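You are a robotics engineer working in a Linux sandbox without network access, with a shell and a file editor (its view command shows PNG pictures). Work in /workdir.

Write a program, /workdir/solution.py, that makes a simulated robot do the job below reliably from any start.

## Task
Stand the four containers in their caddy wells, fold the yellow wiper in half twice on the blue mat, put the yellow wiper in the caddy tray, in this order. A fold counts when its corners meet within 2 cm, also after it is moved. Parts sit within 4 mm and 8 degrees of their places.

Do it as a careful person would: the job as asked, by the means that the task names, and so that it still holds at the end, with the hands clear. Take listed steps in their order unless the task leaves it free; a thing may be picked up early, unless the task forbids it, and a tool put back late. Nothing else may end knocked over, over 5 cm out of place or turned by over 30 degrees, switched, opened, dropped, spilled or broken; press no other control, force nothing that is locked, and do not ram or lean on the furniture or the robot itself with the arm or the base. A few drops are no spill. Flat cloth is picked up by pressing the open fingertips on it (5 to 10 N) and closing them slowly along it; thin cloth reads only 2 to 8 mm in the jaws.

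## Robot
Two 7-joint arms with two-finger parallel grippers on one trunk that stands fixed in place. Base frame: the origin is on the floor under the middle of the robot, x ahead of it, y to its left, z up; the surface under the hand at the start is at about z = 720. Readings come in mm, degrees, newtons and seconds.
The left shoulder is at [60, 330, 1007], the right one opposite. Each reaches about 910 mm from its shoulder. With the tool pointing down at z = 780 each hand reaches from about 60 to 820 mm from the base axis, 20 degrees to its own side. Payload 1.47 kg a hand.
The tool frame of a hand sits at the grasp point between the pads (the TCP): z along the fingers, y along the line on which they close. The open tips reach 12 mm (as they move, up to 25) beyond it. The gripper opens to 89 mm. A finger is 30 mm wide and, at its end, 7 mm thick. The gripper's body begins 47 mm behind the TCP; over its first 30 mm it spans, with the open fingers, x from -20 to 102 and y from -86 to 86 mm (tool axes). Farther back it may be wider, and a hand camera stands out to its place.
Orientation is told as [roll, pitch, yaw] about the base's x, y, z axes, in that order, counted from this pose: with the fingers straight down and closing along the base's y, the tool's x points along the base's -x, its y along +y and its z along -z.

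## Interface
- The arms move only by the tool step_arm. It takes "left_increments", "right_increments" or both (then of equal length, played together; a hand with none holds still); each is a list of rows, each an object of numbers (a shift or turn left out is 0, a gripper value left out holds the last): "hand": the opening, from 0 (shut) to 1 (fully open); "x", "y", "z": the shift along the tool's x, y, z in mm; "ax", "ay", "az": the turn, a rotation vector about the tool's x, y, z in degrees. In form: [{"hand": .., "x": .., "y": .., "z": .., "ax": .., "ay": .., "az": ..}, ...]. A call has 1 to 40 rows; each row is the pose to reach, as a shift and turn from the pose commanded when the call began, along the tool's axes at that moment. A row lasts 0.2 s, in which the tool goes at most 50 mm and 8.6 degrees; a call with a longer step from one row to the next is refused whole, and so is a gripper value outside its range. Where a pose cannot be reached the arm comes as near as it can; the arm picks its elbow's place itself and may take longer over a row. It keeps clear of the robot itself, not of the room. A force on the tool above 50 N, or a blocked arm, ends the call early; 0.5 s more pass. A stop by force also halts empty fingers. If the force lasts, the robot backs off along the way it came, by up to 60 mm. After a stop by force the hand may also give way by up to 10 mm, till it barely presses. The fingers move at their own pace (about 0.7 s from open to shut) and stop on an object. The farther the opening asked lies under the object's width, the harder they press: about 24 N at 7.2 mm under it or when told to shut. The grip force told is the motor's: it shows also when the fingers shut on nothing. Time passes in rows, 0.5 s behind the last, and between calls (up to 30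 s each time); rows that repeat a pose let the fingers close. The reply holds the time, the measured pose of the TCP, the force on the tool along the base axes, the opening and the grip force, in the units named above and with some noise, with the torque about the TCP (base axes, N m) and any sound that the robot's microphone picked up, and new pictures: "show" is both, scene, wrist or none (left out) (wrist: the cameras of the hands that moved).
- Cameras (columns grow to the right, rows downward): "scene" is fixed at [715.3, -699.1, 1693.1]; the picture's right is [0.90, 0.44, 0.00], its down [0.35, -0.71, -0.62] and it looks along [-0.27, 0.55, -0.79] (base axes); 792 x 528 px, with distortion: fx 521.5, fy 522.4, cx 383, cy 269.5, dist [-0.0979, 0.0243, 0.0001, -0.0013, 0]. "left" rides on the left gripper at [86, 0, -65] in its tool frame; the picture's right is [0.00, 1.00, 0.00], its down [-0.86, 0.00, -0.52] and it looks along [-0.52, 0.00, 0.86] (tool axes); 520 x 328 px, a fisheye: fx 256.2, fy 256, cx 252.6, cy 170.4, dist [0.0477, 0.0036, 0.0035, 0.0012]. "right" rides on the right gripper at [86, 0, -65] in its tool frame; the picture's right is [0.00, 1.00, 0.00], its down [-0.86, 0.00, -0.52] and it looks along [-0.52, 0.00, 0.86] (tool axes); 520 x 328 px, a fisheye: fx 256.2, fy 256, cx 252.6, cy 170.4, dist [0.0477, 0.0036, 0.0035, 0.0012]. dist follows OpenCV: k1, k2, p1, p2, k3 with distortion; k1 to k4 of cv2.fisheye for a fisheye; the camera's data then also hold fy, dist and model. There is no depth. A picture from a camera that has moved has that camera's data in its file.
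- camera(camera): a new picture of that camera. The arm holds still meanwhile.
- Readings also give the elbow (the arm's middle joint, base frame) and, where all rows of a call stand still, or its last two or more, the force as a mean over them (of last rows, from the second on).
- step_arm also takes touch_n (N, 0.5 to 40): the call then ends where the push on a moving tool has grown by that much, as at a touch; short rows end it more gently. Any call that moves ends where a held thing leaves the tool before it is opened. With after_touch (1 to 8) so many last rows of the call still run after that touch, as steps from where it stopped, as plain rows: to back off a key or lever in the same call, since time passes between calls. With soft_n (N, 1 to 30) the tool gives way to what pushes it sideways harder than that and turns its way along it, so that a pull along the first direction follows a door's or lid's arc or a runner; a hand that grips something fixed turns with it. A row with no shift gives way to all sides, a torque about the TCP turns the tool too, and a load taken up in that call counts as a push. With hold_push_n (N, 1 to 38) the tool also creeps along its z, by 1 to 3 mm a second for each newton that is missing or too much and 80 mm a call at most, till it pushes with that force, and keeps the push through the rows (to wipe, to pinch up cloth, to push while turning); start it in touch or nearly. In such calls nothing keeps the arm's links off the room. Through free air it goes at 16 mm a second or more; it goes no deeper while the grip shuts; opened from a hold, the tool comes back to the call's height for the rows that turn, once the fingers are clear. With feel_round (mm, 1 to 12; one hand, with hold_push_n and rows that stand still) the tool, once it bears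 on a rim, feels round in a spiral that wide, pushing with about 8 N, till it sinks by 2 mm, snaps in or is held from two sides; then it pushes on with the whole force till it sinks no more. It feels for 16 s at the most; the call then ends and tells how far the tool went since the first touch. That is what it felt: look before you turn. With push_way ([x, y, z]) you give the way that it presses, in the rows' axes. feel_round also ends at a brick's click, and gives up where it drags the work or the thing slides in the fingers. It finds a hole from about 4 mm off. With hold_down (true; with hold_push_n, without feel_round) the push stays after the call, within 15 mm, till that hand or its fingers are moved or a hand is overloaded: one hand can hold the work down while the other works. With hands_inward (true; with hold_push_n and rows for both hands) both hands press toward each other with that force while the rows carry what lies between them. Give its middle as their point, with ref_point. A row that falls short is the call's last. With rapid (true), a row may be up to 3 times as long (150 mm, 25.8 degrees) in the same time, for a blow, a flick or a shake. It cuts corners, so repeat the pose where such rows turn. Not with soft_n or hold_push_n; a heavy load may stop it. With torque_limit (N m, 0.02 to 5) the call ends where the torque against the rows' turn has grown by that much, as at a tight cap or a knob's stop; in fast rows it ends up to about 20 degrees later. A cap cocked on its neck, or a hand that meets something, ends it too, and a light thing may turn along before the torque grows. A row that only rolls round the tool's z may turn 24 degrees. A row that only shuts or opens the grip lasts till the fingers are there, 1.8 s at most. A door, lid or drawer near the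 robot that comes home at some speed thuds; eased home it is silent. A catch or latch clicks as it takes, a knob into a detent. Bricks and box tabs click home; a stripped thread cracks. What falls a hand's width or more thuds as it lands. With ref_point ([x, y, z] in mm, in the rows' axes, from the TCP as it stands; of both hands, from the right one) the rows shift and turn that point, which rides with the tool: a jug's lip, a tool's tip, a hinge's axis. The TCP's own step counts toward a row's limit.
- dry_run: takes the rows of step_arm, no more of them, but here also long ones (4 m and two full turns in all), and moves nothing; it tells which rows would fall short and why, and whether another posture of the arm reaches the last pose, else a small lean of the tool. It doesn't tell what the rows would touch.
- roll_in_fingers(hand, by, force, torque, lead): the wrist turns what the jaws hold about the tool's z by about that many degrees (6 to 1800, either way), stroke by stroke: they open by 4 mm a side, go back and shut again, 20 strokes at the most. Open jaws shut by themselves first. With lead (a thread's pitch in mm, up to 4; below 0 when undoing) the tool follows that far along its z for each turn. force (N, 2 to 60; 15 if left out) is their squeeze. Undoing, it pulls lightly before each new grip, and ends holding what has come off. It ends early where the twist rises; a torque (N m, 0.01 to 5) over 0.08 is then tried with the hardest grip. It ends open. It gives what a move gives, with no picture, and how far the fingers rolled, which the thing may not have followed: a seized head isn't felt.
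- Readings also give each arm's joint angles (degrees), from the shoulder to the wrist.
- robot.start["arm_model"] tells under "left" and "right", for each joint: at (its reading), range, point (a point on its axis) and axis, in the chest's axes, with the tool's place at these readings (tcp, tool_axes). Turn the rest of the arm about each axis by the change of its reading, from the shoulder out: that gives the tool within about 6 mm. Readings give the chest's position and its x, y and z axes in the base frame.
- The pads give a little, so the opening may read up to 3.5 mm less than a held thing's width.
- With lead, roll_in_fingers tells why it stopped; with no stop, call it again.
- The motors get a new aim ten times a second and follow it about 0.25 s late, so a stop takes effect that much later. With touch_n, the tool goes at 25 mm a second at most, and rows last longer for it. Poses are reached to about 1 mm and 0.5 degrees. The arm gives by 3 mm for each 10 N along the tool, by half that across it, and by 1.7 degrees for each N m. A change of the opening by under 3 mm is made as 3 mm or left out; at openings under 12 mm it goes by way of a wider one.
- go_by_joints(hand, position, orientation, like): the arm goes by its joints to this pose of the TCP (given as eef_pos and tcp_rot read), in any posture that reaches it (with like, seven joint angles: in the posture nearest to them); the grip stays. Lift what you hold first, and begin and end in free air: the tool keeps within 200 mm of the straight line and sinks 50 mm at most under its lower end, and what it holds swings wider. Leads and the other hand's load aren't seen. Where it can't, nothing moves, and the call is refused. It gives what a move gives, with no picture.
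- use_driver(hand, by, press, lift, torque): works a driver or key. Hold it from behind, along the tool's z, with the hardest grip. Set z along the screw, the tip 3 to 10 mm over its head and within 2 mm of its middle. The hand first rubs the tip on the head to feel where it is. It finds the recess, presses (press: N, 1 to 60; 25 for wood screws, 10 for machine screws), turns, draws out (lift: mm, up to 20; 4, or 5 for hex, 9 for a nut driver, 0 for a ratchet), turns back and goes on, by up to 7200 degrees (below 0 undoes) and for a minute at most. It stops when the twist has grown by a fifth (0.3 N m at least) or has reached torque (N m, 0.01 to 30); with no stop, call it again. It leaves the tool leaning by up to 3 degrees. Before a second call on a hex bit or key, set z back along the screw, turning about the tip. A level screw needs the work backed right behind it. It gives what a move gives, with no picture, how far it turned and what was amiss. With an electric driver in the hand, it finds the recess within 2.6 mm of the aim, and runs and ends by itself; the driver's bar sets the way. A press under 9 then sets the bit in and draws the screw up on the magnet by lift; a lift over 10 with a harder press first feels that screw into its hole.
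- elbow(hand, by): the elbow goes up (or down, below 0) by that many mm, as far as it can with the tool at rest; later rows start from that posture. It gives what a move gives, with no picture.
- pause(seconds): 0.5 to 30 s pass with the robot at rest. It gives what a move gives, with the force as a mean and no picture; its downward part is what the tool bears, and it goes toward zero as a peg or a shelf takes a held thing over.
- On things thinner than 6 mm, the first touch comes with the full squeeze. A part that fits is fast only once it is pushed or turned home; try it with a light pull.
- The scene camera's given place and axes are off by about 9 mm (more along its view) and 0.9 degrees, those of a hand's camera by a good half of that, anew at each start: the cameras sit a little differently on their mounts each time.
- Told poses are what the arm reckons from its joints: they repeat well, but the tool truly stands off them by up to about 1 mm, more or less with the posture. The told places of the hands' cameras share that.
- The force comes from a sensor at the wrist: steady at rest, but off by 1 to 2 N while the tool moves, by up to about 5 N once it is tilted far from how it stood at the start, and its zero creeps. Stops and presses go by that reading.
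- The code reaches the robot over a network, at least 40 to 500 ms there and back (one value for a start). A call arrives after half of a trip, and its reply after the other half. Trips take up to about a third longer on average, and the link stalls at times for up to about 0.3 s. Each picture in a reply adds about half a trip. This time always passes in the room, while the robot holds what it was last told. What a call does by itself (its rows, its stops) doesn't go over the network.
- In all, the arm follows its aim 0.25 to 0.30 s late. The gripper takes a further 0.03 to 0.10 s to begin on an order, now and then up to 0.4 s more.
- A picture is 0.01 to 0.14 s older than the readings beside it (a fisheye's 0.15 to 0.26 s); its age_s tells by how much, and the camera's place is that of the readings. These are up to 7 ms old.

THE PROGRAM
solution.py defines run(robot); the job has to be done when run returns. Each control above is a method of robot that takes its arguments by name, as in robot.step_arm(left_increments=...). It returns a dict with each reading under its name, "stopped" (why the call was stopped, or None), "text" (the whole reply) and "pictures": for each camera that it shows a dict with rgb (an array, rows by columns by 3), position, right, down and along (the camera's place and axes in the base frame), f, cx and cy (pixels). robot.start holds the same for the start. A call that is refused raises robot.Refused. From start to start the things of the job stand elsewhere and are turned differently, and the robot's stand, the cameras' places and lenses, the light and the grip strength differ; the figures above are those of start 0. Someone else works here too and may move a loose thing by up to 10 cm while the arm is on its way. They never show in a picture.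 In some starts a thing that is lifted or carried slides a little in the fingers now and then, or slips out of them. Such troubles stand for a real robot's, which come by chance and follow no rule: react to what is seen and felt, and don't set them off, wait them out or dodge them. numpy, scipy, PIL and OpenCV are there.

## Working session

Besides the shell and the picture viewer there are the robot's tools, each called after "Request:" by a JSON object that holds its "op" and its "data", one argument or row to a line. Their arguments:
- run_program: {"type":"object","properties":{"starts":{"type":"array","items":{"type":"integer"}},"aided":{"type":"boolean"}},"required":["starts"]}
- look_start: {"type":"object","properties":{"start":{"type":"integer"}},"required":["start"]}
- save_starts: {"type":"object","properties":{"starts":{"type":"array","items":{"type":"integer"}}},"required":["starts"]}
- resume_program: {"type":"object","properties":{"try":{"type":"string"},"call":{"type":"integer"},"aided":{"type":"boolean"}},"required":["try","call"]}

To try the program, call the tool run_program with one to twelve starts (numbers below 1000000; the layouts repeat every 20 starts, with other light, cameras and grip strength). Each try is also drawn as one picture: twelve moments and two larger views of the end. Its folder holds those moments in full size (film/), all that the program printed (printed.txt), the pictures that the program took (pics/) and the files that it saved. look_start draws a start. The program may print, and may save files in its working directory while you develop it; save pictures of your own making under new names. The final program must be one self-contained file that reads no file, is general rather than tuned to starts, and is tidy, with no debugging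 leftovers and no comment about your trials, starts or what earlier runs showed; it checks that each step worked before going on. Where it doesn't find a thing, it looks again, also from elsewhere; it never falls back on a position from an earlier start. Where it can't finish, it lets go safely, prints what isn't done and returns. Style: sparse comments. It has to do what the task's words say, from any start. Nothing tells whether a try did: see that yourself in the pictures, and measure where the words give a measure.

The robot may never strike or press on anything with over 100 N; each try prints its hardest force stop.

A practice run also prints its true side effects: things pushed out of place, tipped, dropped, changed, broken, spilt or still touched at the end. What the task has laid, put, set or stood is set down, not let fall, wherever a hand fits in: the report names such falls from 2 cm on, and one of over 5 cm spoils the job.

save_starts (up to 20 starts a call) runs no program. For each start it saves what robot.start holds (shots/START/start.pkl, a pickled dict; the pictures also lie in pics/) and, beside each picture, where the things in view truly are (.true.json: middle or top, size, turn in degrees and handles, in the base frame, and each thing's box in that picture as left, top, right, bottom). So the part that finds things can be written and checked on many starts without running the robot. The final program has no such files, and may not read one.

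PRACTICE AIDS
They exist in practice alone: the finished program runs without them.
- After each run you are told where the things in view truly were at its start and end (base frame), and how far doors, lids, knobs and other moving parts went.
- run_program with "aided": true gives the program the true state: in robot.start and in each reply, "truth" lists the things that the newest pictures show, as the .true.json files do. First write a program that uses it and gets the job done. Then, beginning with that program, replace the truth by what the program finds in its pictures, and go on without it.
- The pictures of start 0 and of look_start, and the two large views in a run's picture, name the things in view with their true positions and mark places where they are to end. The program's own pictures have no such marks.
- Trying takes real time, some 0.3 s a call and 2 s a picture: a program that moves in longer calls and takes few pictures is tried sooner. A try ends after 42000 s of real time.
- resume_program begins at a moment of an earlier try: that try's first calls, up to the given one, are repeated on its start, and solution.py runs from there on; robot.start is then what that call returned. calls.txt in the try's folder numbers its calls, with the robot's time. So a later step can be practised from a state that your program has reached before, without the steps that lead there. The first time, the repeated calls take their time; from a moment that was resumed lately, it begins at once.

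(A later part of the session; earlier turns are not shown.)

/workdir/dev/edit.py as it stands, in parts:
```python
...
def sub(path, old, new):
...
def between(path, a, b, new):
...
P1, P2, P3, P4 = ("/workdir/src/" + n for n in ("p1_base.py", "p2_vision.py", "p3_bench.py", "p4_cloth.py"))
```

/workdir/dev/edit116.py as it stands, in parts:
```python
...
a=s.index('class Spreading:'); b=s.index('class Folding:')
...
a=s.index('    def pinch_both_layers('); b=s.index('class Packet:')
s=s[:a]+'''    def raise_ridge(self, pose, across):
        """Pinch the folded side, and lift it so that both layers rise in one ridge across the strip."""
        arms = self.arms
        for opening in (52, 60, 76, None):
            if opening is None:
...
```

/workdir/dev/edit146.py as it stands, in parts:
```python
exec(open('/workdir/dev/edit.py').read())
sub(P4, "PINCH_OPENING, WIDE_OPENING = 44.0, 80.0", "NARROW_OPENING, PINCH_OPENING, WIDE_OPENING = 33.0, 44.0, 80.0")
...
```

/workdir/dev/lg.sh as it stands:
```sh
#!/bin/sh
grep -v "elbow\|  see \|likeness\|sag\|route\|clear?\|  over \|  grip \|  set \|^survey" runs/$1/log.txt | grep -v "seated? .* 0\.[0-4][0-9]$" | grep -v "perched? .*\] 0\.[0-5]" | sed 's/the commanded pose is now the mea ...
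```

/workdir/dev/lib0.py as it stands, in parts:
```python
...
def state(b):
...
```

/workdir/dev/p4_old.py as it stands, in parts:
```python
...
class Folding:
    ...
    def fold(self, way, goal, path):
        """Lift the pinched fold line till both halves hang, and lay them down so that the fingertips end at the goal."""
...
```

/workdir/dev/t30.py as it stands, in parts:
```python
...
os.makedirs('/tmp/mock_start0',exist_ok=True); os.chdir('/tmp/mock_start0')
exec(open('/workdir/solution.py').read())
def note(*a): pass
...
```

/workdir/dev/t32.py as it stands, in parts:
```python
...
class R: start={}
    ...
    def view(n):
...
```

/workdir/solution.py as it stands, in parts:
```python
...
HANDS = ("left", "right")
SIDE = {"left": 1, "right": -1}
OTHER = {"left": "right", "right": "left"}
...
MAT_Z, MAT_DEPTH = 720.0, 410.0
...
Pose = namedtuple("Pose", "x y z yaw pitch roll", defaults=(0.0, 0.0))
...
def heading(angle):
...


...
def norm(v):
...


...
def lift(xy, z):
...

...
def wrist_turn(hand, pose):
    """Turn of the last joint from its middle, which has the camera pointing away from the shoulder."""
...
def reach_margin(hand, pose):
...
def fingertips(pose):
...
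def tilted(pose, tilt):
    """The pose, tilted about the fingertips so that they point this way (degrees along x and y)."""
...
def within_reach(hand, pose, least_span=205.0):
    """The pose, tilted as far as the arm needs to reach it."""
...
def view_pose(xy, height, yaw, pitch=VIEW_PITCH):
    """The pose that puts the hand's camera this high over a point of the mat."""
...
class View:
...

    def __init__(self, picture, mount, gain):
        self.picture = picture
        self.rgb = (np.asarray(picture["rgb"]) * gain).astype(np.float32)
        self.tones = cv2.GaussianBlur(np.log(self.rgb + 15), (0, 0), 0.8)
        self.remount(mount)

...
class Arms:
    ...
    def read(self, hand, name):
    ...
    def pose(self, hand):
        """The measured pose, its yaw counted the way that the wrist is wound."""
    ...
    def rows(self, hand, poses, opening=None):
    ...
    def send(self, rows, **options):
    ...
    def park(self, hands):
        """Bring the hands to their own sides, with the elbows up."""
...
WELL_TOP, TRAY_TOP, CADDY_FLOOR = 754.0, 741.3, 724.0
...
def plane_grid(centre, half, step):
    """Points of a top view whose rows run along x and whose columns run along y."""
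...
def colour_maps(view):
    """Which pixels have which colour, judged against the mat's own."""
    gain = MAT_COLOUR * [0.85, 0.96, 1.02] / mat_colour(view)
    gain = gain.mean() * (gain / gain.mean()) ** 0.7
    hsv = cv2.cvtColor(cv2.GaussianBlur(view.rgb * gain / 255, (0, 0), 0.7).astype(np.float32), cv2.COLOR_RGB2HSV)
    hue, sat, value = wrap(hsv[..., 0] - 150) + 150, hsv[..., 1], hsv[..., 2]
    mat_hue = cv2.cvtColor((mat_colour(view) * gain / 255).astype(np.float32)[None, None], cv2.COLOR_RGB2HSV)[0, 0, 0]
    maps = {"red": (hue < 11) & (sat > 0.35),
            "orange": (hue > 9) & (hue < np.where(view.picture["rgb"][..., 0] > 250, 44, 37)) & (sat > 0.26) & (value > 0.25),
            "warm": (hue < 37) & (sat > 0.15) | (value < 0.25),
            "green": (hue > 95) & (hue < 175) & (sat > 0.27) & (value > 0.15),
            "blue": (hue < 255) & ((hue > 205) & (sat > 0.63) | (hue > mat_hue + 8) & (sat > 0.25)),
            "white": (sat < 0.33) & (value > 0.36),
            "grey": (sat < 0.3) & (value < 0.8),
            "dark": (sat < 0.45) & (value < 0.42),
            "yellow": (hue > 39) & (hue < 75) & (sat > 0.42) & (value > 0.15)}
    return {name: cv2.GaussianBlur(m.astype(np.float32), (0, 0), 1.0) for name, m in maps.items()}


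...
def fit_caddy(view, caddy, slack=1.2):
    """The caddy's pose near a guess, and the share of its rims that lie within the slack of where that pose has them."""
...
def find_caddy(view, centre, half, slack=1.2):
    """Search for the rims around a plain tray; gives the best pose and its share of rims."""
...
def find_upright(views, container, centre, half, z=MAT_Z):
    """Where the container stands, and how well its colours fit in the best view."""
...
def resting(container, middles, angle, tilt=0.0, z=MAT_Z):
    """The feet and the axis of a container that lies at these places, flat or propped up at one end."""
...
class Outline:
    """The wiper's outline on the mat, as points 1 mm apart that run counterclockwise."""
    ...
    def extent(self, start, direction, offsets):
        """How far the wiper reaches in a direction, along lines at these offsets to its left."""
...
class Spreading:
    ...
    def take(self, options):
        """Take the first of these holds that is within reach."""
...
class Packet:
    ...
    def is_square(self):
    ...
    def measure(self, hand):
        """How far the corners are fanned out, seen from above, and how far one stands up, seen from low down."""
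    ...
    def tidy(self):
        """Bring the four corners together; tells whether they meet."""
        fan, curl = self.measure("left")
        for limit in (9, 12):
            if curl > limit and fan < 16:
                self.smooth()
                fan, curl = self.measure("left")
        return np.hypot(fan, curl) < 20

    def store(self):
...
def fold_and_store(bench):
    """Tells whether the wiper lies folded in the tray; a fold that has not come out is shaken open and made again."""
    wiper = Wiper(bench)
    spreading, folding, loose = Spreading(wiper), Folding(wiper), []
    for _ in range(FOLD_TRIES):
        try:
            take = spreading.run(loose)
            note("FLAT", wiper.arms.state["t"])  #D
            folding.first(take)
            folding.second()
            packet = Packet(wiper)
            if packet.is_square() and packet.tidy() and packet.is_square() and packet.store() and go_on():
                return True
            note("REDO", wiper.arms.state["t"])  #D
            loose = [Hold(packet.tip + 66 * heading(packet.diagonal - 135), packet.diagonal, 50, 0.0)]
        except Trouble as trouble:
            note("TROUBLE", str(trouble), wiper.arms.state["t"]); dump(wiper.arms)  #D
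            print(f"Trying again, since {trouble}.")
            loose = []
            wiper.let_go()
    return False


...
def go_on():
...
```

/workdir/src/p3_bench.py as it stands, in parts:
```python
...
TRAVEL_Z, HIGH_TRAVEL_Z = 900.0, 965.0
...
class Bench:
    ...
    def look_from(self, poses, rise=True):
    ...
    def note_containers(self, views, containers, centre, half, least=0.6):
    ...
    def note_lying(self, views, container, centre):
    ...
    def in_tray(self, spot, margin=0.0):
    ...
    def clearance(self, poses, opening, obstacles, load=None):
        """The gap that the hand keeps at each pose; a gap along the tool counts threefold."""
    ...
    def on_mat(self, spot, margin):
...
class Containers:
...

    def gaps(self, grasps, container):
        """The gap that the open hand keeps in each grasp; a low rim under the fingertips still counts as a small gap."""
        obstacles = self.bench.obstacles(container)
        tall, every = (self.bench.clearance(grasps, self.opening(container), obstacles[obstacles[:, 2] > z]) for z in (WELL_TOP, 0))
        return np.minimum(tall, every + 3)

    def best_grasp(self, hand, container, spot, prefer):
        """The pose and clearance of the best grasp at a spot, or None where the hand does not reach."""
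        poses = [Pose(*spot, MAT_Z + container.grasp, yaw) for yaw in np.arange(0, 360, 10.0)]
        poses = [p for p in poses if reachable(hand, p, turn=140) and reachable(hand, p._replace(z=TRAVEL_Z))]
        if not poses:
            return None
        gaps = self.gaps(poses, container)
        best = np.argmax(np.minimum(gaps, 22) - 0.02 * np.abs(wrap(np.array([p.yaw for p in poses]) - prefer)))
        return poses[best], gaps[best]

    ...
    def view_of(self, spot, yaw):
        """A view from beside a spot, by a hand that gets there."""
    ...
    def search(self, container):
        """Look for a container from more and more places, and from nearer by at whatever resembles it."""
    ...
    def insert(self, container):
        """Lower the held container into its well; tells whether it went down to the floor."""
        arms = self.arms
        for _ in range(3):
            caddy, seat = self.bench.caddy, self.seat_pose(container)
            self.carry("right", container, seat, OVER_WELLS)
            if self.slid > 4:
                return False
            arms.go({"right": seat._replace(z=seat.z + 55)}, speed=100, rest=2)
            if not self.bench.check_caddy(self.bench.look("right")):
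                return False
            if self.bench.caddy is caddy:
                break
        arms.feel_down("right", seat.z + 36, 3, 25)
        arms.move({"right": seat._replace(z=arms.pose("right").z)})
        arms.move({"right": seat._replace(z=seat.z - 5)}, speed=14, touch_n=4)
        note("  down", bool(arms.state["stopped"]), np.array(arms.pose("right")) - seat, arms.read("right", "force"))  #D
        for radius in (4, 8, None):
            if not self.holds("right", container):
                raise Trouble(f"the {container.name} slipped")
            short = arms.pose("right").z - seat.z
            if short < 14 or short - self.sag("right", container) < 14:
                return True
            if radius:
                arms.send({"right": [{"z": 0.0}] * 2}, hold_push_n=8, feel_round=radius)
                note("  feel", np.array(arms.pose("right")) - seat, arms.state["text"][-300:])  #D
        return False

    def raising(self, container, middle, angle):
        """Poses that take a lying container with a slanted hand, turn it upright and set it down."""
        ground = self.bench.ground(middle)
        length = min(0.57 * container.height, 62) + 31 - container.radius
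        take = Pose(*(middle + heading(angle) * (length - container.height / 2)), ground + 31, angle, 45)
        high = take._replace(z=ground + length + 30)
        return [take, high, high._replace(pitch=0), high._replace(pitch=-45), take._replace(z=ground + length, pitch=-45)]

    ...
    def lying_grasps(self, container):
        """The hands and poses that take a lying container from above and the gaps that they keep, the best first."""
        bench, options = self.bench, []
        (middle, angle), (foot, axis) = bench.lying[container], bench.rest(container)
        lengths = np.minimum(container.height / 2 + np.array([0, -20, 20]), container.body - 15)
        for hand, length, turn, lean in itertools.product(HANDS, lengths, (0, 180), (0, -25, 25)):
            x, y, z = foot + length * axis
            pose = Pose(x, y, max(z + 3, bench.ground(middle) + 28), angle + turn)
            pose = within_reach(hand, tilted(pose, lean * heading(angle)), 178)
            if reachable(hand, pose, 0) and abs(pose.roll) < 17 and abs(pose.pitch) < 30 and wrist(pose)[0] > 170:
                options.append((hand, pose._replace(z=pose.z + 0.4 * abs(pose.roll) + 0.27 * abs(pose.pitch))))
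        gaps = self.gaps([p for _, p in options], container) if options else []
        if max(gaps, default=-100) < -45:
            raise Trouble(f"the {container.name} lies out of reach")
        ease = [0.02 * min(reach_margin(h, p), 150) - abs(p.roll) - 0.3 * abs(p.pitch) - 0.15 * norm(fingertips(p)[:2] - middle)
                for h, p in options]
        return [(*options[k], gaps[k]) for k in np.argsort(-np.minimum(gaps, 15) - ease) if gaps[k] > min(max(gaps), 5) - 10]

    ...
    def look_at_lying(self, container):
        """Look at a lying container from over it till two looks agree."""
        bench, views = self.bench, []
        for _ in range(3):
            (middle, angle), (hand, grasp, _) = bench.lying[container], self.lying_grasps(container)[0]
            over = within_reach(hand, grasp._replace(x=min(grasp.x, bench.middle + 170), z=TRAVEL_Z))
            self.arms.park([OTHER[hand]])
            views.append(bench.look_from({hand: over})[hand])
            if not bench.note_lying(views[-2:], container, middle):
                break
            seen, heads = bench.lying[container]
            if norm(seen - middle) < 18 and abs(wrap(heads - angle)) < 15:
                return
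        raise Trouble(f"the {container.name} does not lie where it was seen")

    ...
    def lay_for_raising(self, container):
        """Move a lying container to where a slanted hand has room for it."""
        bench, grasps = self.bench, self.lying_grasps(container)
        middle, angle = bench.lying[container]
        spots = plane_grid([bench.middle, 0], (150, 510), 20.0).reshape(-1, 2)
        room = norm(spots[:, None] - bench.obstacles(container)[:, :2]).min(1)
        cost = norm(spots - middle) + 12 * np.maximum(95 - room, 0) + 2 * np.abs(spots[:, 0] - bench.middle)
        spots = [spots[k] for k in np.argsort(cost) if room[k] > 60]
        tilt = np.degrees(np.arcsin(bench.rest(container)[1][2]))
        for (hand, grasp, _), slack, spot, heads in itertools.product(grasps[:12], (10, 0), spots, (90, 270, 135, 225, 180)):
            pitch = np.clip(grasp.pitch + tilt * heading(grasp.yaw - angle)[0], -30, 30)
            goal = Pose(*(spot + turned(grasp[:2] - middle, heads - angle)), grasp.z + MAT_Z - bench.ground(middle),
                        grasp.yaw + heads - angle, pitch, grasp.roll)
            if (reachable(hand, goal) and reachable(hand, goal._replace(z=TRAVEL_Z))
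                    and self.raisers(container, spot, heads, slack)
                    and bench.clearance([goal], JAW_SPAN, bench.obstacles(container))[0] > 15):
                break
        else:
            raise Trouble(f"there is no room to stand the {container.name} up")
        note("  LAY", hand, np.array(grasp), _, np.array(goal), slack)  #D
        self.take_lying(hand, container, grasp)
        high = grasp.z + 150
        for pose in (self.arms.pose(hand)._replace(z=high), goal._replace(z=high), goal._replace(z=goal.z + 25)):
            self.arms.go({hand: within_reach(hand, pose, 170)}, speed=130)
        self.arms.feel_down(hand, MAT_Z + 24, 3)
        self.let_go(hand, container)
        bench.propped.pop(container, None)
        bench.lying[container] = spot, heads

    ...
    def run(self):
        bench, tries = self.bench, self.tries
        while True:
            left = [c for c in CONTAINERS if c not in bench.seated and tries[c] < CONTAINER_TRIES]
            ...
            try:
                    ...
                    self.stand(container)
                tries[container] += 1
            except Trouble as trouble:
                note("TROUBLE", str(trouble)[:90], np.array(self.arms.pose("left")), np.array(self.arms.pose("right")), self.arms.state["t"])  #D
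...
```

```bash
cd /workdir && cat > final.sh <<'EOF'
#!/bin/sh
cd /workdir; cat src/p*.py | grep -v '#D$' | sed 's/ and go_on()//' > solution.py; python3 -m py_compile solution.py && python3 dev/lint.py
EOF
chmod +x final.sh
cat > dev/lint.py <<'EOF'
import ast, builtins, re, collections
src = open('/workdir/solution.py').read()
tree = ast.parse(src)
words = collections.Counter(re.findall(r'[A-Za-z_]\w*', re.sub(r'""".*?"""|#.*', '', src, flags=re.S if False else 0)))
defined = set(dir(builtins))
for n in ast.walk(tree):
    if isinstance(n, (ast.FunctionDef, ast.ClassDef)):
        defined.add(n.name)
        if words[n.name] < 2 and n.name != '__init__': print('unused def', n.name)
    elif isinstance(n, ast.Name) and isinstance(n.ctx, ast.Store):
        defined.add(n.id)
        if words[n.id] < 2: print('unused name', n.id, n.lineno)
    elif isinstance(n, ast.arg): defined.add(n.arg)
    elif isinstance(n, ast.alias):
        defined.add(n.asname or n.name)
        if words[n.asname or n.name] < 2: print('unused import', n.name)
    elif isinstance(n, ast.ExceptHandler) and n.name: defined.add(n.name)
for n in ast.walk(tree):
    if isinstance(n, ast.Name) and n.id not in defined: print('undefined', n.id, n.lineno)
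for f in ast.walk(tree):
    if isinstance(f, ast.FunctionDef):
        loads = {n.id for n in ast.walk(f) if isinstance(n, ast.Name) and isinstance(n.ctx, ast.Load)}
        stores = {n.id for n in ast.walk(f) if isinstance(n, ast.Name) and isinstance(n.ctx, ast.Store)} | {a.arg for a in f.args.args}
        for s in stores - loads - {'_', 'self'}: print('unused local', f.name, s)
glob = {t.id for n in tree.body if isinstance(n, ast.Assign) for t in ast.walk(n) if isinstance(t, ast.Name) and isinstance(t.ctx, ast.Store)}
glob |= {n.name for n in tree.body if isinstance(n, (ast.FunctionDef, ast.ClassDef))} | set(dir(builtins))
glob |= {a.asname or a.name for n in tree.body if isinstance(n, (ast.Import, ast.ImportFrom)) for a in n.names}
def tops():
    for n in tree.body:
        if isinstance(n, ast.FunctionDef): yield n
        if isinstance(n, ast.ClassDef):
            yield from (m for m in n.body if isinstance(m, ast.FunctionDef))
for f in tops():
    loc = {n.id for n in ast.walk(f) if isinstance(n, ast.Name) and isinstance(n.ctx, ast.Store)} | {n.arg for n in ast.walk(f) if isinstance(n, ast.arg)}
    loc |= {n.name for n in ast.walk(f) if isinstance(n, (ast.FunctionDef, ast.ExceptHandler))}
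    for n in ast.walk(f):
        if isinstance(n, ast.Name) and n.id not in loc | glob: print('undefined in', f.name, n.id, n.lineno)
attr_s = {n.attr for n in ast.walk(tree) if isinstance(n, ast.Attribute) and isinstance(n.ctx, ast.Store)}
attr_l = {n.attr for n in ast.walk(tree) if isinstance(n, ast.Attribute) and isinstance(n.ctx, ast.Load)}
print('attrs never read', attr_s - attr_l)
long = [(i + 1, len(l)) for i, l in enumerate(src.splitlines()) if len(l) > 120]
print(len(src.splitlines()), 'lines;', len(long), 'over 120; longest', max(map(len, src.splitlines())))
EOF
./final.sh; awk 'length>120 {print FILENAME":"FNR": "length": "$0}' solution.py
```

```text
attrs never read set()
2033 lines; 28 over 120; longest 132
solution.py:228: 122:             stopped = self.send({h: self.rows(h, p[first:first + 40], opening) for h, p in zip(tracks, paths)}, **options)
solution.py:353: 126:             "orange": (hue > 9) & (hue < np.where(view.picture["rgb"][..., 0] > 250, 44, 37)) & (sat > 0.26) & (value > 0.25),
solution.py:430: 121:     """The caddy's pose near a guess, and the share of its rims that lie within the slack of where that pose has them."""
solution.py:594: 125:     middle, angle, tilt = search(plane_grid(middle + cap * heading(angle), 45, 3.0), np.arange(0, 360, 6), (0, -22, 22), cap)
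solution.py:595: 121:     middle, angle, tilt = search(plane_grid(middle, 12, 2.0), angle + np.arange(-6, 7, 2), tilt + np.array([-11, 0, 11]))
solution.py:603: 129:     lying, standing = resting(container, middle[None], angle, tilt), lift([find_upright(views, container, middle, 90)[0]], MAT_Z)
solution.py:740: 121:         reach = np.array([np.median(self.extent(middle, turn + a, np.linspace(-50, 50, 11))) for a in (0, 90, 180, 270)])
solution.py:746: 122:         lines = start + np.asarray(offsets)[:, None, None] * heading(direction + 90) + steps[:, None] * heading(direction)
solution.py:838: 123:             caddy, share = max(near, fit_caddy(view, caddy), find_caddy(view, self.caddy[:2], 130), key=lambda fit: fit[1])
solution.py:929: 128:         return np.all(np.abs(spot - [self.middle, self.ends.mean()]) + margin < [MAT_DEPTH / 2, np.ptp(self.ends) / 2 - 20], -1)
solution.py:947: 121:         """The gap that the open hand keeps in each grasp; a low rim under the fingertips still counts as a small gap."""
solution.py:949: 132:         tall, every = (self.bench.clearance(grasps, self.opening(container), obstacles[obstacles[:, 2] > z]) for z in (WELL_TOP, 0))
solution.py:984: 124:         hand, pose = max(options, key=lambda o: min(reach_margin(*o), 30, 150 - abs(wrist_turn(*o))) + 5 * (o[1].yaw == yaw)
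solution.py:1010: 123:                 if bench.note_lying(views, container, spot) or bench.note_containers(views, [container], spot, 130, least):
solution.py:1092: 123:         vias = plane_grid([self.bench.middle, ends[:, 1].mean()], (180, np.ptp(ends[:, 1]) / 2 + 120), 30.0).reshape(-1, 2)
solution.py:1182: 122:         return [take, high, high._replace(pitch=0), high._replace(pitch=-45), take._replace(z=ground + length, pitch=-45)]
solution.py:1189: 121:         has_room = (hands and not bench.in_tray(middle, -60 - slack) and bench.on_mat(np.array(poses[0][:2]), 40 + slack)
solution.py:1208: 128:         ease = [0.02 * min(reach_margin(h, p), 150) - abs(p.roll) - 0.3 * abs(p.pitch) - 0.15 * norm(fingertips(p)[:2] - middle)
solution.py:1210: 125:         return [(*options[k], gaps[k]) for k in np.argsort(-np.minimum(gaps, 15) - ease) if gaps[k] > min(max(gaps), 5) - 10]
solution.py:1216: 124:         poses = [Pose(*(foot + container.grasp * axis), *tilted(Pose(0, 0, 0, yaw), lean)[3:]) for yaw in range(0, 360, 10)]
solution.py:1292: 125:         for (hand, grasp, _), slack, spot, heads in itertools.product(grasps[:12], (10, 0), spots, (90, 270, 135, 225, 180)):
solution.py:1657: 121:             return hold.belief - max(distance - 340, 0) / 80 - max(250 - distance, 0) / 300 + 0.04 * self.chance.normal()
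solution.py:1663: 124:         """Pinch a single layer: wider where the fingers get too little, narrower and farther in where they get too much."""
solution.py:1725: 125:         hang = hang._replace(gap=gap, splay=high.splay, **{newest: np.clip(getattr(take, newest), inward - 40, inward + 40)})
solution.py:1842: 125:         """Spread the wiper, beginning with a known hold if there is one; gives the pair that takes it for the first fold."""
solution.py:1931: 123:         poses = view_pose(self.tip - 22 * out, 175, self.diagonal), view_pose(self.tip - 165 * out, 80, self.diagonal, -25)
solution.py:1934: 125:         top, side = (Outline(v, self.tip, self.wiper.near_edge, ground, palest) for v, palest in ((above, 0.2), (low, 0.14)))
solution.py:1978: 124:         return self.is_square() and bench.in_tray(self.outline.points, -4).all() and np.hypot(*self.measure("right")) < 17.5
```

```bash
cd /workdir && dev/lg.sh 150_start81 | cut -c1-200 | head -40; nproc; ls runs | tail -3; ls runs/150_start81 | head; df -h /workdir | tail -1
```

```text
STAND swab canister 23.60
 near swab canister [566.7 90.2] 0.96 ('v8', [0.7, 1.2]) yaw 270.00 gap 34.60
TROUBLE test perch [-13. -11.] L [ 497.8 -495.9 873.4 270. -0.1 0.2] 55.90
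TROUBLE the swab canister was not found [396.5 481.5 960.4 110. 19. 0. ] R 161.10
TROUBLE the swab canister was not found L [ 410.8 -300.6 960.6 179.7 19.1 -0.2] 275.00
TROUBLE the swab canister was not found L [ 397.5 -319.1 960.1 109.9 19. -0.1] 382.50
TROUBLE the swab canister was not found L [ 410.1 -300.9 960.9 179.7 18.9 -0.2] 492.20
TROUBLE the swab canister was not found L [ 397.1 -319.5 960.7 109.9 19.1 0.3] 595.30
STAND rinse bottle 602.90
 near rinse bottle [343.2 126.5] 0.99 ('v88', [0.2, 0.5]) yaw 270.00 gap 76.93
TROUBLE test perch [-11. -0.] L [ 499.9 -308.9 884.2 270. 0. 0.1] 627.60
 seated? rinse bottle [ 6.2 19.8] 0.87
 caddy [0.1 0.2 0. ] 0.84
 caddy [0.6 0.2 0. ] 0.83
 seated? rinse bottle [ 2.6 19.1] 0.84
 propped? rinse bottle [ 510.6 -313.6 742.6] [ 2.8 26.1 96.5] 2.11 ('v95', [0.6, -0.3])
STAND rinse bottle 653.40
 near rinse bottle [ 535.9 -191.7] 0.98 ('v100', [0.9, 0.3]) yaw 210.00 gap 48.91
TROUBLE test drop at [ 523. -250.] L [ 529.7 -220.5 884.3 225. 0. 0. ] 709.90
 caddy [0.2 0.4 0.1] 0.97
 caddy [0.8 0.4 0.1] 0.95
 propped? rinse bottle [ 530. -220.7 722.1] [ 0.1 0.2 100. ] 2.16 ('v105', [1.1, 0.4])
 lying? rinse bottle [ 536.8 -211.8] 51.00 0.00 ('v105', [7.8, 9.2])
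STAND duster can 739.10
 near duster can [453.8 233.4] 0.80 ('v107', [0.8, 1.4]) yaw 270.00 gap 100.00
 caddy [ 0.6 0.3 -0. ] 0.48
 down True [-0.3 0.2 0.3 -0. 0.2 0.2] [-0.2 0.6 0.2]
STAND lens fluid vial 785.50
 near lens fluid vial [319.6 338. ] 0.87 ('v113', [1.6, -1.0]) yaw 180.00 gap 100.00
 near lens fluid vial [325. 287.6] 0.87 ('v118', [1.0, 1.6]) yaw 270.00 gap 100.00
 caddy [0.4 0.4 0. ] 0.56
 down True [ 0.5 0. 0.2 -0. 0. -0.2] [0. 0.8 0.1]
STAND rinse bottle 857.50
 near rinse bottle [ 528.9 -220.4] 0.99 ('v124', [-0.1, 0.6]) yaw 310.00 gap 83.18
 caddy [ 0.2 0.6 -0.2] 0.34
 caddy anew [ 0.2 0.6 -0.2] 0.34
 down True [ 0.3 -0.4 0.3 -0. 0. -0.3] [-0.2 0.8 -2.1]
 caddy [-0. -0.9 0.1] 0.69
 seated? rinse bottle [ 2.4 -1.4] 0.99
 seated? lens fluid vial [ 1.3 -1.8] 0.99
2
150_start81
150_start82
150_start83
bench.pkl
calls.txt
film
film.png
log.txt
pics
printed.txt
solution.py
v001_left.pkl
v002_right.pkl
/dev/vda        252G   15G   67G  18% /
```

```bash
cd /workdir && cp -r src src_150 && cat > /tmp/e1.py <<'EOF'
exec(open('/workdir/dev/edit.py').read())
sub(P1, '''            stopped = self.send({h: self.rows(h, p[first:first + 40], opening) for h, p in zip(tracks, paths)}, **options)
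            if stopped:
                return stopped''', '''            rows = {h: self.rows(h, path[first:first + 40], opening) for h, path in zip(tracks, paths)}
            if stopped := self.send(rows, **options):
                return stopped''')
sub(P2, '''    maps = {"red": (hue < 11) & (sat > 0.35),
            "orange": (hue > 9) & (hue < np.where(view.picture["rgb"][..., 0] > 250, 44, 37)) & (sat > 0.26) & (value > 0.25),''',
'''    burnt_out = view.picture["rgb"][..., 0] > 250
    maps = {"red": (hue < 11) & (sat > 0.35),
            "orange": (hue > 9) & (hue < np.where(burnt_out, 44, 37)) & (sat > 0.26) & (value > 0.25),''')
sub(P2, '''"""The caddy's pose near a guess, and the share of its rims that lie within the slack of where that pose has them."""''',
 '''"""The caddy's pose near a guess, and the share of its rims that are seen within the slack of that pose."""''')
sub(P2, '''    middle, angle, tilt = search(plane_grid(middle + cap * heading(angle), 45, 3.0), np.arange(0, 360, 6), (0, -22, 22), cap)
    middle, angle, tilt = search(plane_grid(middle, 12, 2.0), angle + np.arange(-6, 7, 2), tilt + np.array([-11, 0, 11]))''',
'''    caps = plane_grid(middle + cap * heading(angle), 45, 3.0)
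    middle, angle, tilt = search(caps, np.arange(0, 360, 6), (0, -22, 22), cap)
    middle, angle, tilt = search(plane_grid(middle, 12, 2.0), angle + np.arange(-6, 7, 2), (tilt - 11, tilt, tilt + 11))''')
sub(P2, '''    lying, standing = resting(container, middle[None], angle, tilt), lift([find_upright(views, container, middle, 90)[0]], MAT_Z)
''', '''    lying = resting(container, middle[None], angle, tilt)
    standing = lift([find_upright(views, container, middle, 90)[0]], MAT_Z)
''')
sub(P2, '''        reach = np.array([np.median(self.extent(middle, turn + a, np.linspace(-50, 50, 11))) for a in (0, 90, 180, 270)])''',
 '''        reach = np.median([self.extent(middle, turn + a, np.linspace(-50, 50, 11)) for a in (0, 90, 180, 270)], 1)''')
sub(P2, '''        lines = start + np.asarray(offsets)[:, None, None] * heading(direction + 90) + steps[:, None] * heading(direction)
''', '''        lines = start + offsets[:, None, None] * heading(direction + 90) + steps[:, None] * heading(direction)
''')
sub(P3, '''            caddy, share = max(near, fit_caddy(view, caddy), find_caddy(view, self.caddy[:2], 130), key=lambda fit: fit[1])
''', '''            fits = near, fit_caddy(view, caddy), find_caddy(view, self.caddy[:2], 130)
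            caddy, share = max(fits, key=lambda fit: fit[1])
''')
sub(P3, '''        return np.all(np.abs(spot - [self.middle, self.ends.mean()]) + margin < [MAT_DEPTH / 2, np.ptp(self.ends) / 2 - 20], -1)
''', '''        half = [MAT_DEPTH / 2, np.ptp(self.ends) / 2 - 20]
        return np.all(np.abs(spot - [self.middle, self.ends.mean()]) + margin < half, -1)
''')
between(P3, '    def gaps(self, grasps, container):', '    def best_grasp(', '''    def gaps(self, grasps, container):
        """The gap that the open hand keeps in each grasp. A low rim may be under the fingertips, not between them."""
        bench, opening = self.bench, self.opening(container)
        obstacles = bench.obstacles(container)
        tall, every = (bench.clearance(grasps, opening, obstacles[obstacles[:, 2] > z]) for z in (WELL_TOP, 0))
        takes_rim = bench.clearance(grasps, opening - 28, obstacles[obstacles[:, 2] == TRAY_TOP]) == 0
        return np.minimum(tall, np.where(takes_rim, -8, every + 3))

''')
sub(P3, '''        hand, pose = max(options, key=lambda o: min(reach_margin(*o), 30, 150 - abs(wrist_turn(*o))) + 5 * (o[1].yaw == yaw)
                         + SIDE[o[0]] * spot[1] / 1000)''', '''        hand, pose = max(options, key=lambda o: min(reach_margin(*o), 30, 150 - abs(wrist_turn(*o)))
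                         + 5 * (o[1].yaw == yaw) + SIDE[o[0]] * spot[1] / 1000)''')
sub(P3, '''                if bench.note_lying(views, container, spot) or bench.note_containers(views, [container], spot, 130, least):
                    return''', '''                if (bench.note_lying(views, container, spot)
                        or bench.note_containers(views, [container], spot, 130, least)):
                    return''')
sub(P3, '''        vias = plane_grid([self.bench.middle, ends[:, 1].mean()], (180, np.ptp(ends[:, 1]) / 2 + 120), 30.0).reshape(-1, 2)
''', '''        half = 180, np.ptp(ends[:, 1]) / 2 + 120
        vias = plane_grid([self.bench.middle, ends[:, 1].mean()], half, 30.0).reshape(-1, 2)
''')
sub(P3, '''        high = take._replace(z=ground + length + 30)
        return [take, high, high._replace(pitch=0), high._replace(pitch=-45), take._replace(z=ground + length, pitch=-45)]''',
'''        high, put = take._replace(z=ground + length + 30), take._replace(z=ground + length, pitch=-45)
        return [take, high, high._replace(pitch=0), high._replace(pitch=-45), put]''')
sub(P3, '''        has_room = (hands and not bench.in_tray(middle, -60 - slack) and bench.on_mat(np.array(poses[0][:2]), 40 + slack)
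''', '''        has_room = (hands and not bench.in_tray(middle, -60 - slack)
                    and bench.on_mat(np.array(poses[0][:2]), 40 + slack)
''')
sub(P3, '''        for hand, length, turn, lean in itertools.product(HANDS, lengths, (0, 180), (0, -25, 25)):
            x, y, z = foot + length * axis
''', '''        shifts = (0, -12, 12) if bench.in_tray(middle, -45) and container not in bench.propped else (0,)
        for hand, length, shift, turn, lean in itertools.product(HANDS, lengths, shifts, (0, 180), (0, -25, 25)):
            x, y, z = foot + length * axis + lift(shift * heading(angle + 90), 0)
''')
sub(P3, '''        ease = [0.02 * min(reach_margin(h, p), 150) - abs(p.roll) - 0.3 * abs(p.pitch) - 0.15 * norm(fingertips(p)[:2] - middle)
                for h, p in options]
        return [(*options[k], gaps[k]) for k in np.argsort(-np.minimum(gaps, 15) - ease) if gaps[k] > min(max(gaps), 5) - 10]''',
'''        ease = [0.02 * min(reach_margin(h, p), 150) - abs(p.roll) - 0.3 * abs(p.pitch)
                - 0.15 * norm(fingertips(p)[:2] - middle) for h, p in options]
        order = np.argsort(-np.minimum(gaps, 15) - ease)
        return [(*options[k], gaps[k]) for k in order if gaps[k] > min(max(gaps), 5) - 10]''')
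sub(P3, '''        poses = [Pose(*(foot + container.grasp * axis), *tilted(Pose(0, 0, 0, yaw), lean)[3:]) for yaw in range(0, 360, 10)]
''', '''        point = foot + container.grasp * axis
        poses = [Pose(*point, *tilted(Pose(0, 0, 0, yaw), lean)[3:]) for yaw in range(0, 360, 10)]
''')
sub(P3, '''        bench, grasps = self.bench, self.lying_grasps(container)
''', '''        bench, grasps = self.bench, self.lying_grasps(container)[:12]
''')
sub(P3, 'itertools.product(grasps[:12], (10, 0)', 'itertools.product(grasps, (10, 0)')
sub(P3, '''        for _ in range(3):
            (middle, angle), (hand, grasp, _) = bench.lying[container], self.lying_grasps(container)[0]
            over = within_reach(hand, grasp._replace(x=min(grasp.x, bench.middle + 170), z=TRAVEL_Z))
            self.arms.park([OTHER[hand]])
            views.append(bench.look_from({hand: over})[hand])
''', '''        for yaw in (180, 235, 120):
            (middle, angle), (hand, grasp, _) = bench.lying[container], self.lying_grasps(container)[0]
            if self.tries[container] % 4 < 3:
                over = within_reach(hand, grasp._replace(x=min(grasp.x, bench.middle + 170), z=TRAVEL_Z))
                self.arms.park([OTHER[hand]])
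                views.append(bench.look_from({hand: over})[hand])
            else:
                views.append(self.view_of(middle, yaw))
''')
sub(P3, '"""Look at a lying container from over it till two looks agree."""', '"""Look at a lying container till two looks agree: from over it, or from beside it if that keeps failing."""')
sub(P3, '''                tries[container] += 1
                self.lost.update(''', '''                print(f"Looking for the {container.name} again, since {trouble}.")
                tries[container] += 1
                self.lost.update(''')
sub(P4, '''            return hold.belief - max(distance - 340, 0) / 80 - max(250 - distance, 0) / 300 + 0.04 * self.chance.normal()''',
'''            doubt = max(distance - 340, 0) / 80 + max(250 - distance, 0) / 300
            return hold.belief - doubt + 0.04 * self.chance.normal()''')
sub(P4, '"""Pinch a single layer: wider where the fingers get too little, narrower and farther in where they get too much."""',
 '"""Pinch a single layer: wider if the fingers get too little, narrower and farther in if too much."""')
sub(P4, '''        hang = hang._replace(gap=gap, splay=high.splay, **{newest: np.clip(getattr(take, newest), inward - 40, inward + 40)})
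''', '''        yaw = np.clip(getattr(take, newest), inward - 40, inward + 40)
        hang = hang._replace(gap=gap, splay=high.splay, **{newest: yaw})
''')
sub(P4, '"""Spread the wiper, beginning with a known hold if there is one; gives the pair that takes it for the first fold."""',
 '"""Spread the wiper, from a known hold if there is one; gives the pair that takes it for the first fold."""')
sub(P4, '''        poses = view_pose(self.tip - 22 * out, 175, self.diagonal), view_pose(self.tip - 165 * out, 80, self.diagonal, -25)
''', '''        poses = (view_pose(self.tip - 22 * out, 175, self.diagonal),
                 view_pose(self.tip - 165 * out, 80, self.diagonal, -25))
''')
sub(P4, '''        top, side = (Outline(v, self.tip, self.wiper.near_edge, ground, palest) for v, palest in ((above, 0.2), (low, 0.14)))
''', '''        top = Outline(above, self.tip, self.wiper.near_edge, ground)
        side = Outline(low, self.tip, self.wiper.near_edge, ground, palest=0.14)
''')
sub(P4, '''        return self.is_square() and bench.in_tray(self.outline.points, -4).all() and np.hypot(*self.measure("right")) < 17.5
''', '''        if not (self.is_square() and bench.in_tray(self.outline.points, -4).all()):
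            return False
        apart = np.hypot(*self.measure("right"))
        print(f"In the tray, the corners lie {apart:.0f} mm apart.")
        return apart < 17.5
''')
sub(P4, '''        return np.hypot(fan, curl) < 20
''', '''        apart = np.hypot(fan, curl)
        print(f"On the mat, the corners lie {apart:.0f} mm apart.")
        return apart < 20
''')
sub(P4, '''            note("REDO", wiper.arms.state["t"])  #D
''', '''            note("REDO", wiper.arms.state["t"])  #D
            print("Folding again, since the corners do not meet.")
''')
EOF
cat dev/edit.py; python3 /tmp/e1.py && ./final.sh; awk 'length>120 {print FILENAME":"FNR": "length": "$0}' solution.py; grep -n "def gaps" -A12 src/p3_bench.py; cat dev/t30.py | head -60
```

```text
import re
def sub(path, old, new):
    s = open(path).read()
    assert s.count(old) == 1, (path, s.count(old), old[:70])
    open(path, "w").write(s.replace(old, new))
def between(path, a, b, new):
    s = open(path).read()
    assert s.count(a) == 1, (path, s.count(a), a)
    i = s.index(a); j = s.index(b, i + 1)
    open(path, "w").write(s[:i] + new + s[j:])
P1, P2, P3, P4 = ("/workdir/src/" + n for n in ("p1_base.py", "p2_vision.py", "p3_bench.py", "p4_cloth.py"))
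attrs never read set()
2061 lines; 0 over 120; longest 120
207:    def gaps(self, grasps, container):
208-        """The gap that the open hand keeps in each grasp. A low rim may be under the fingertips, not between them."""
209-        bench, opening = self.bench, self.opening(container)
210-        obstacles = bench.obstacles(container)
211-        tall, every = (bench.clearance(grasps, opening, obstacles[obstacles[:, 2] > z]) for z in (WELL_TOP, 0))
212-        takes_rim = bench.clearance(grasps, opening - 28, obstacles[obstacles[:, 2] == TRAY_TOP]) == 0
213-        return np.minimum(tall, np.where(takes_rim, -8, every + 3))
214-
215-    def best_grasp(self, hand, container, spot, prefer):
216-        """The pose and clearance of the best grasp at a spot, or None where the hand does not reach."""
217-        poses = [Pose(*spot, MAT_Z + container.grasp, yaw) for yaw in np.arange(0, 360, 10.0)]
218-        poses = [p for p in poses if reachable(hand, p, turn=140) and reachable(hand, p._replace(z=TRAVEL_Z))]
219-        if not poses:
import sys,os,time,collections
os.makedirs('/tmp/mock_start0',exist_ok=True); os.chdir('/tmp/mock_start0')
exec(open('/workdir/solution.py').read())
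def note(*a): pass
MATS=[(480,20),(430,-80),(530,-130),(480,-80),(480,70),(480,-30),(430,20),(580,-80),(630,-30),(430,70),(530,-30),(430,-130)]
rng=np.random.default_rng(int(sys.argv[1]))
class R: start={}
class Stop(Exception): pass
res=collections.Counter(); worst=0
for mx,my in MATS:
  for k in range(14):
    B=Bench(R()); B.middle=mx; B.caddy=np.array([mx-60,my-310,0.]); c=CONTAINERS[rng.integers(4)]
    B.seated=set(CONTAINERS)-{c}; B.ends=np.array([my-600.,my+600.])
    hc=np.array([mx+rng.uniform(-80,15),my+rng.uniform(-40,55)]); g=plane_grid(hc,110,12.).reshape(-1,2); B.heap=g[norm(g-hc)<108]
    where=k%2
    while True:
        m=B.caddy[:2]+rng.uniform(-1,1,2)*[70,80] if where else np.array([mx,my])+rng.uniform(-1,1,2)*[190,560]
        a=rng.uniform(0,360); pts=container_points(c,*resting(c,m,a,z=B.ground(m)))
        if norm(pts[:,None,:2]-B.obstacles()[:,:2]).min()>5: break
    B.lying[c]=m,a; C=Containers(B)
    def stop(hand,c,grasp): raise Stop(hand,np.round(grasp))
    C.take_lying=stop; t=time.time()
    try:
        if C.raisers(c,m,a): r='direct'; C.lying_grasps(c)
        else: C.lay_for_raising(c)
    except Stop as e:
        g=[x for x in C.lying_grasps(c) if x[0]==e.args[0] and norm(np.array(x[1])-e.args[1])<1.5][0][2]; r='laid'
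        if g<2: print('gap',mx,my,c.name,m.round()-[mx,my],round(a),round(g),[round(x[2]) for x in C.lying_grasps(c)][:8]); r='tight'
    except Trouble as e: r='fail'; print(mx,my,c.name,m.round(),round(a),e)
    res[r]+=1; worst=max(worst,time.time()-t)
print(res,worst)
```

```bash
cd /workdir && grep -n "extent(" src/*.py && cat > /tmp/e2.py <<'EOF'
exec(open('/workdir/dev/edit.py').read())
sub(P2, '''        lines = start + offsets[:, None, None] * heading(direction + 90) + steps[:, None] * heading(direction)
''', '''        lines = start + np.outer(offsets, heading(direction + 90))[:, None] + np.outer(steps, heading(direction))
''')
EOF
python3 /tmp/e2.py && ./final.sh && (python3 dev/t30.py 1 & python3 dev/t30.py 2; wait)
```

```text
src/p2_vision.py:462:        reach = np.median([self.extent(middle, turn + a, np.linspace(-50, 50, 11)) for a in (0, 90, 180, 270)], 1)
src/p2_vision.py:466:    def extent(self, start, direction, offsets):
src/p4_cloth.py:540:        width = sum(np.median(outline.extent(inside, self.diagonal + way, [-6, 0, 6])) for way in (-45, 135))
src/p4_cloth.py:560:        seen = side.extent(low.origin[:2], self.diagonal, np.arange(-24, 25, 2)).max(initial=1)
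attrs never read set()
2061 lines; 0 over 120; longest 120
gap 480 20 swab canister [ 170. -211.] 152 -1 [-1, 0, 0, 0, 0, 0, 0, -1]
gap 430 -80 lens fluid vial [179. 308.] 285 -14 [-14, -14, -5, -5, -13, -13]
gap 480 70 swab canister [175. 164.] 100 -14 [-14, -14, -17, -17, -22, -22, -21, -21]
gap 480 -30 swab canister [   1. -246.] 257 0 [0, 0, 0, 0, 0, 0, 1, 1]
gap 480 -30 lens fluid vial [110.   2.] 81 0 [0, 0, 0, 0, 0, 0, 0, 0]
gap 480 -30 duster can [ 163. -299.] 261 0 [0, 0, 0, 0, 0, 0, 1, 1]
gap 480 -30 lens fluid vial [183. 260.] 299 -2 [-2, -2, -12, -12]
gap 430 20 duster can [ 182. -148.] 91 -6 [-6, -6, -8, -8]
gap 630 -30 lens fluid vial [181. 360.] 298 -1 [-1, -1, -5, -5, -11, -11, -11, -11]
Counter({'laid': 141, 'direct': 18, 'tight': 9}) 0.8003671169281006
gap 480 20 rinse bottle [-26. 190.] 152 0 [0, 0, 0, 0, 0, 0, 0, 0]
gap 480 20 duster can [183. -61.] 115 -7 [-7, -7, -7, -7, -16, -16, -16, -16]
gap 430 -80 rinse bottle [  -6. -300.] 257 0 [0, 0, 0, 0, 1, 1, 1, 1]
gap 430 -80 duster can [  75. -463.] 169 0 [0, 0, 0, 0, 0, 0, 0, 0]
gap 430 -80 rinse bottle [175. 236.] 266 -3 [-3, -3]
gap 480 70 rinse bottle [ 190. -216.] 265 -21 [-21, -21, -20, -20, -26, -26]
gap 430 20 duster can [185. 134.] 62 -6 [-6, -6, -6, -7, -15, -15, -15, -12]
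gap 580 -80 lens fluid vial [   3. -301.] 76 0 [0, 0, 2, 2, 0, 0, 0, 0]
gap 630 -30 rinse bottle [119.  36.] 309 0 [0, 0, 0, 0, 0, 0, 0, 0]
gap 430 70 rinse bottle [ 11. 162.] 168 0 [0, 0, 0, 0, 0, 0, 0, 0]
gap 430 70 swab canister [   6. -292.] 110 0 [0, 0, 0, 0, 0, 0, 0, 0]
gap 430 -130 rinse bottle [168. 257.] 258 -8 [-8, -8, -9, -9, -8, -8, -9, -9]
Counter({'laid': 147, 'tight': 12, 'direct': 9}) 1.02382493019104
```

```bash
cd /workdir && cat dev/mock.py | head -80; cat dev/m3.py dev/m4.py
```

```text
import sys,os,pickle,glob
os.makedirs('/tmp/mock_start0',exist_ok=True); os.chdir('/tmp/mock_start0')
exec(open('/workdir/solution.py').read())
PIC=pickle.load(open('/workdir/runs/115_start5/v047_right.pkl','rb'))[0]
FOLDS_WANTED=1
def note(*a): print(*[("%.2f" % x if isinstance(x, (float, np.floating)) else x) for x in a])
class Mock:
    class Refused(Exception): pass
    def __init__(s):
        s.p={'left':np.array([380,550,1020.]),'right':np.array([380,-480,1020.])}; s.R={h:tool_axes(180) for h in HANDS}
        s.w={h:89. for h in HANDS}; s.t=0; s.j={h:0. for h in HANDS}; s.poly=None; s.start=s.reply()
    def pose(s,h):
        r,p,y=Rotation.from_matrix(s.R[h]*[-1,1,-1]).as_euler('xyz',degrees=True); return Pose(*s.p[h],y,p,r)
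    def reply(s):
        d=dict(t=s.t,stopped=None,text='')
        for h in HANDS:
            q=s.pose(h); gap=norm(s.p['left']-s.p['right'])
            d.update({h+'_eef_pos':s.p[h].copy(),h+'_tcp_rot':[q.roll,q.pitch,q.yaw],h+'_grip_width':s.w[h],h+'_gripper_force':20,h+'_force':[0,-SIDE[h]*2*(gap>268),0],h+'_joint angles':[0]*6+[SIDE[h]*s.j[h]],h+'_elbow':SHOULDER[h]})
        return d
    def step_arm(s,**k):
        base={h:(s.p[h].copy(),s.R[h].copy()) for h in HANDS}; warn=set()
        n=max(len(k.get(h+'_increments',[])) for h in HANDS)
        for i in range(n):
            for h in HANDS:
                if h+'_increments' not in k: continue
                r=k[h+'_increments'][i]; p,R=base[h]
                s.p[h]=p+R@[r.get(a,0) for a in 'xyz']; s.R[h]=R@Rotation.from_rotvec([r.get('a'+a,0) for a in 'xyz'],degrees=True).as_matrix()
                if 'hand' in r: s.w[h]=max(r['hand']*89,np.random.choice([3.5,3.5,9]))
                q=s.pose(h); s.j[h]+=wrap(wrist_turn(h,q)-s.j[h])
                if not 168<arm_span(h,q)<649: warn.add((h,'span',int(arm_span(h,q))//10*10))
                if abs(s.j[h])>160: warn.add((h,'wrist',int(s.j[h])//10*10))
                if q.x<178 and abs(q.y)<120 and q.z<1100 : warn.add((h,'body',int(q.x)//20*20))
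                g=B.clearance([q],44,B.obstacles())[0]
                if g<6: warn.add((h,'gap',int(g)))
            L,Rr=s.pose('left'),s.pose('right')
            pts=np.concatenate([np.array(list(itertools.product(np.linspace(lo[0],hi[0],5),np.linspace(-hi[1],hi[1],5),np.linspace(lo[2],hi[2],5)))) for lo,hi in hand_boxes(10)])@s.R['left'].T+s.p['left']
            m=B.middle; B.middle=2000; g=B.clearance([Rr],10,pts)[0]; B.middle=m
            if g<8: warn.add(('hands',int(g)))
        if warn: print('     WARN',sorted(warn,key=str),[np.round(s.pose(h)).astype(int).tolist() for h in HANDS],[f.name for f in __import__('traceback').extract_stack()[-7:-3]])
        s.t+=0.2*n+0.7
        return s.reply()
    def go_by_joints(s,hand,position,orientation,like):
        s.p[hand]=np.array(position); s.R[hand]=tool_axes(180); return s.reply()
    def camera(s,camera):
        R=s.R[camera]; pic=dict(PIC,position=s.p[camera]+R@CAMERA_MOUNT,right=R@[0,1,0],down=R@unit(np.array([-.86,0,-.52])),along=R@unit(np.array([-.52,0,.86])))
        v=View(pic,np.zeros(6),1.0); poly=np.array(s.poly(),float)
        pts=np.concatenate([np.linspace(a,b,30) for a,b in zip(poly,np.roll(poly,-1,0))])
        im=np.zeros((328,520,3),np.uint8); im[:]=(85,125,170)
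        cv2.fillPoly(im,[(v.project(lift(pts,722))*16).astype(np.int32)],(200,170,40),cv2.LINE_AA,4)
        return dict(pictures={camera:dict(pic,rgb=im)})
def box(c,a,hx,hy): return np.array(c)+turned([(-hx,-hy),(hx,-hy),(hx,hy),(-hx,hy)],a)
for mx,my in eval(sys.argv[1]):
    print('=====',mx,my)
    M=Mock(); B=Bench(M); B.middle=mx; B.caddy=np.array([mx-60,my-310,0.]); B.seated=set(CONTAINERS); B.heap=np.array([[mx-30.,my]]); B.ends=np.array([my-600.,my+600.]); B.check_caddy=lambda v: True
    st=dict(n=0,poly=box((mx-30,my),30,80,90))
    M.poly=lambda: st['poly']
    def wrapf(cls,name,after):
        f=cls.__dict__.get('_o'+name) or getattr(cls,name); setattr(cls,'_o'+name,f)
        def g(self,*a):
            r=f(self,*a); after(self,r,*a); return r
        setattr(cls,name,g)
    def a1(self,r,anchor):
        tip=fingertips(self.arms.pose(anchor))[:2]; s=SIDE[anchor]; c=tip+285*heading(180+50*s)
        st['poly']=[tip,c,c+200*heading(180+140*s)]
    def a2(self,end,*a):
        st['n']+=1
        k=st['n']-int(sys.argv[2])
        st['poly']=box((end.x-115,end.y),3,128,146) if k>0 else np.array([(-245,-147),(10,-120),(10,120),(-245,147)])+end[:2] if k==0 else box((end.x-100,end.y),20,80,120)
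    wrapf(Spreading,'draw_aside',a1); wrapf(Spreading,'lay',a2)
    wrapf(Folding,'first',lambda self,r,*a: st.update(poly=box(self.wiper.spot,12,147,72)))
    wrapf(Folding,'second',lambda self,r,*a: st.update(poly=box(self.wiper.spot,0,73,73)))
    f=Wiper.__dict__.get('_od') or Wiper.draw; Wiper._od=f
    def dr(self,hand,poses,speed=80.):
        f(self,hand,poses,speed)
        if speed==40: st.update(poly=box(B.caddy[:2],-20,73,73))
    Wiper.draw=dr
    print(fold_and_store(B), M.t)
_rng = np.random.default_rng(my_start())
_carry = Containers.carry
_left = [3]
def carry(self, hand, container, goal, heights):
    if hand == "right" and heights is OVER_WELLS and _left[0] and _rng.random() < 0.6 and norm(np.subtract(goal[:2], self.arms.pose(hand)[:2])) > 100:
        _left[0] -= 1
        way = self.route(hand, container, goal, heights)
        self.arms.go({hand: way[0]}, speed=80)
        path = np.vstack([np.linspace(a, b, int(norm(np.subtract(a[:3], b[:3])) / 32) + 2)[1:] for a, b in zip(way, way[1:])])
        k = max(len(path) - 1 - int(_rng.integers(0, 11)), 0)
        rows = self.arms.rows(hand, path[:k + 3][:40])
        try:
            self.arms.play({hand: path[:max(k - 2, 1)]})
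            rows = self.arms.rows(hand, path[max(k - 2, 1):k + 3])
            for r in rows[min(1, len(rows) - 1):]: r["hand"] = (2 * container.radius + 5) / JAW_SPAN
            self.arms.send({hand: rows})
        except Trouble:
            pass
        self.arms.grip([hand], 2 * container.radius + 5)
        self.bench.standing[container] = path[k, :2]
        raise Trouble("test drop at %s" % path[k, :2].round())
    _carry(self, hand, container, goal, heights)
Containers.carry = carry
def fold_and_store(bench): return False
_run = run
def run(robot):
    try:
        _run(robot)
    except Exception as t:
        import traceback; note("CRASH", traceback.format_exc()[-900:])
_left[0] = 1
_carry2 = Containers.carry
_perch = list(_rng.permutation(4)[:2])
def carry2(self, hand, container, goal, heights):
    k = CONTAINERS.index(container)
    if hand == "right" and heights is OVER_WELLS and k in _perch and self.bench.from_wells(np.array(goal[:2])) < 5:
        _perch.remove(k)
        d = _rng.uniform(5, 18) * heading(_rng.uniform(0, 360))
        goal = goal._replace(x=goal.x + d[0], y=goal.y + d[1])
        _carry(self, hand, container, goal, heights)
        self.arms.grip([hand], 2 * container.radius + 8)
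        raise Trouble("test perch %s" % d.round())
    _carry2(self, hand, container, goal, heights)
Containers.carry = carry2
_eh = Containers.empty_hands
def eh(self):
    _eh(self)
    if self.arms.state["t"] > 1100: raise TimeUp()
Containers.empty_hands = eh
```

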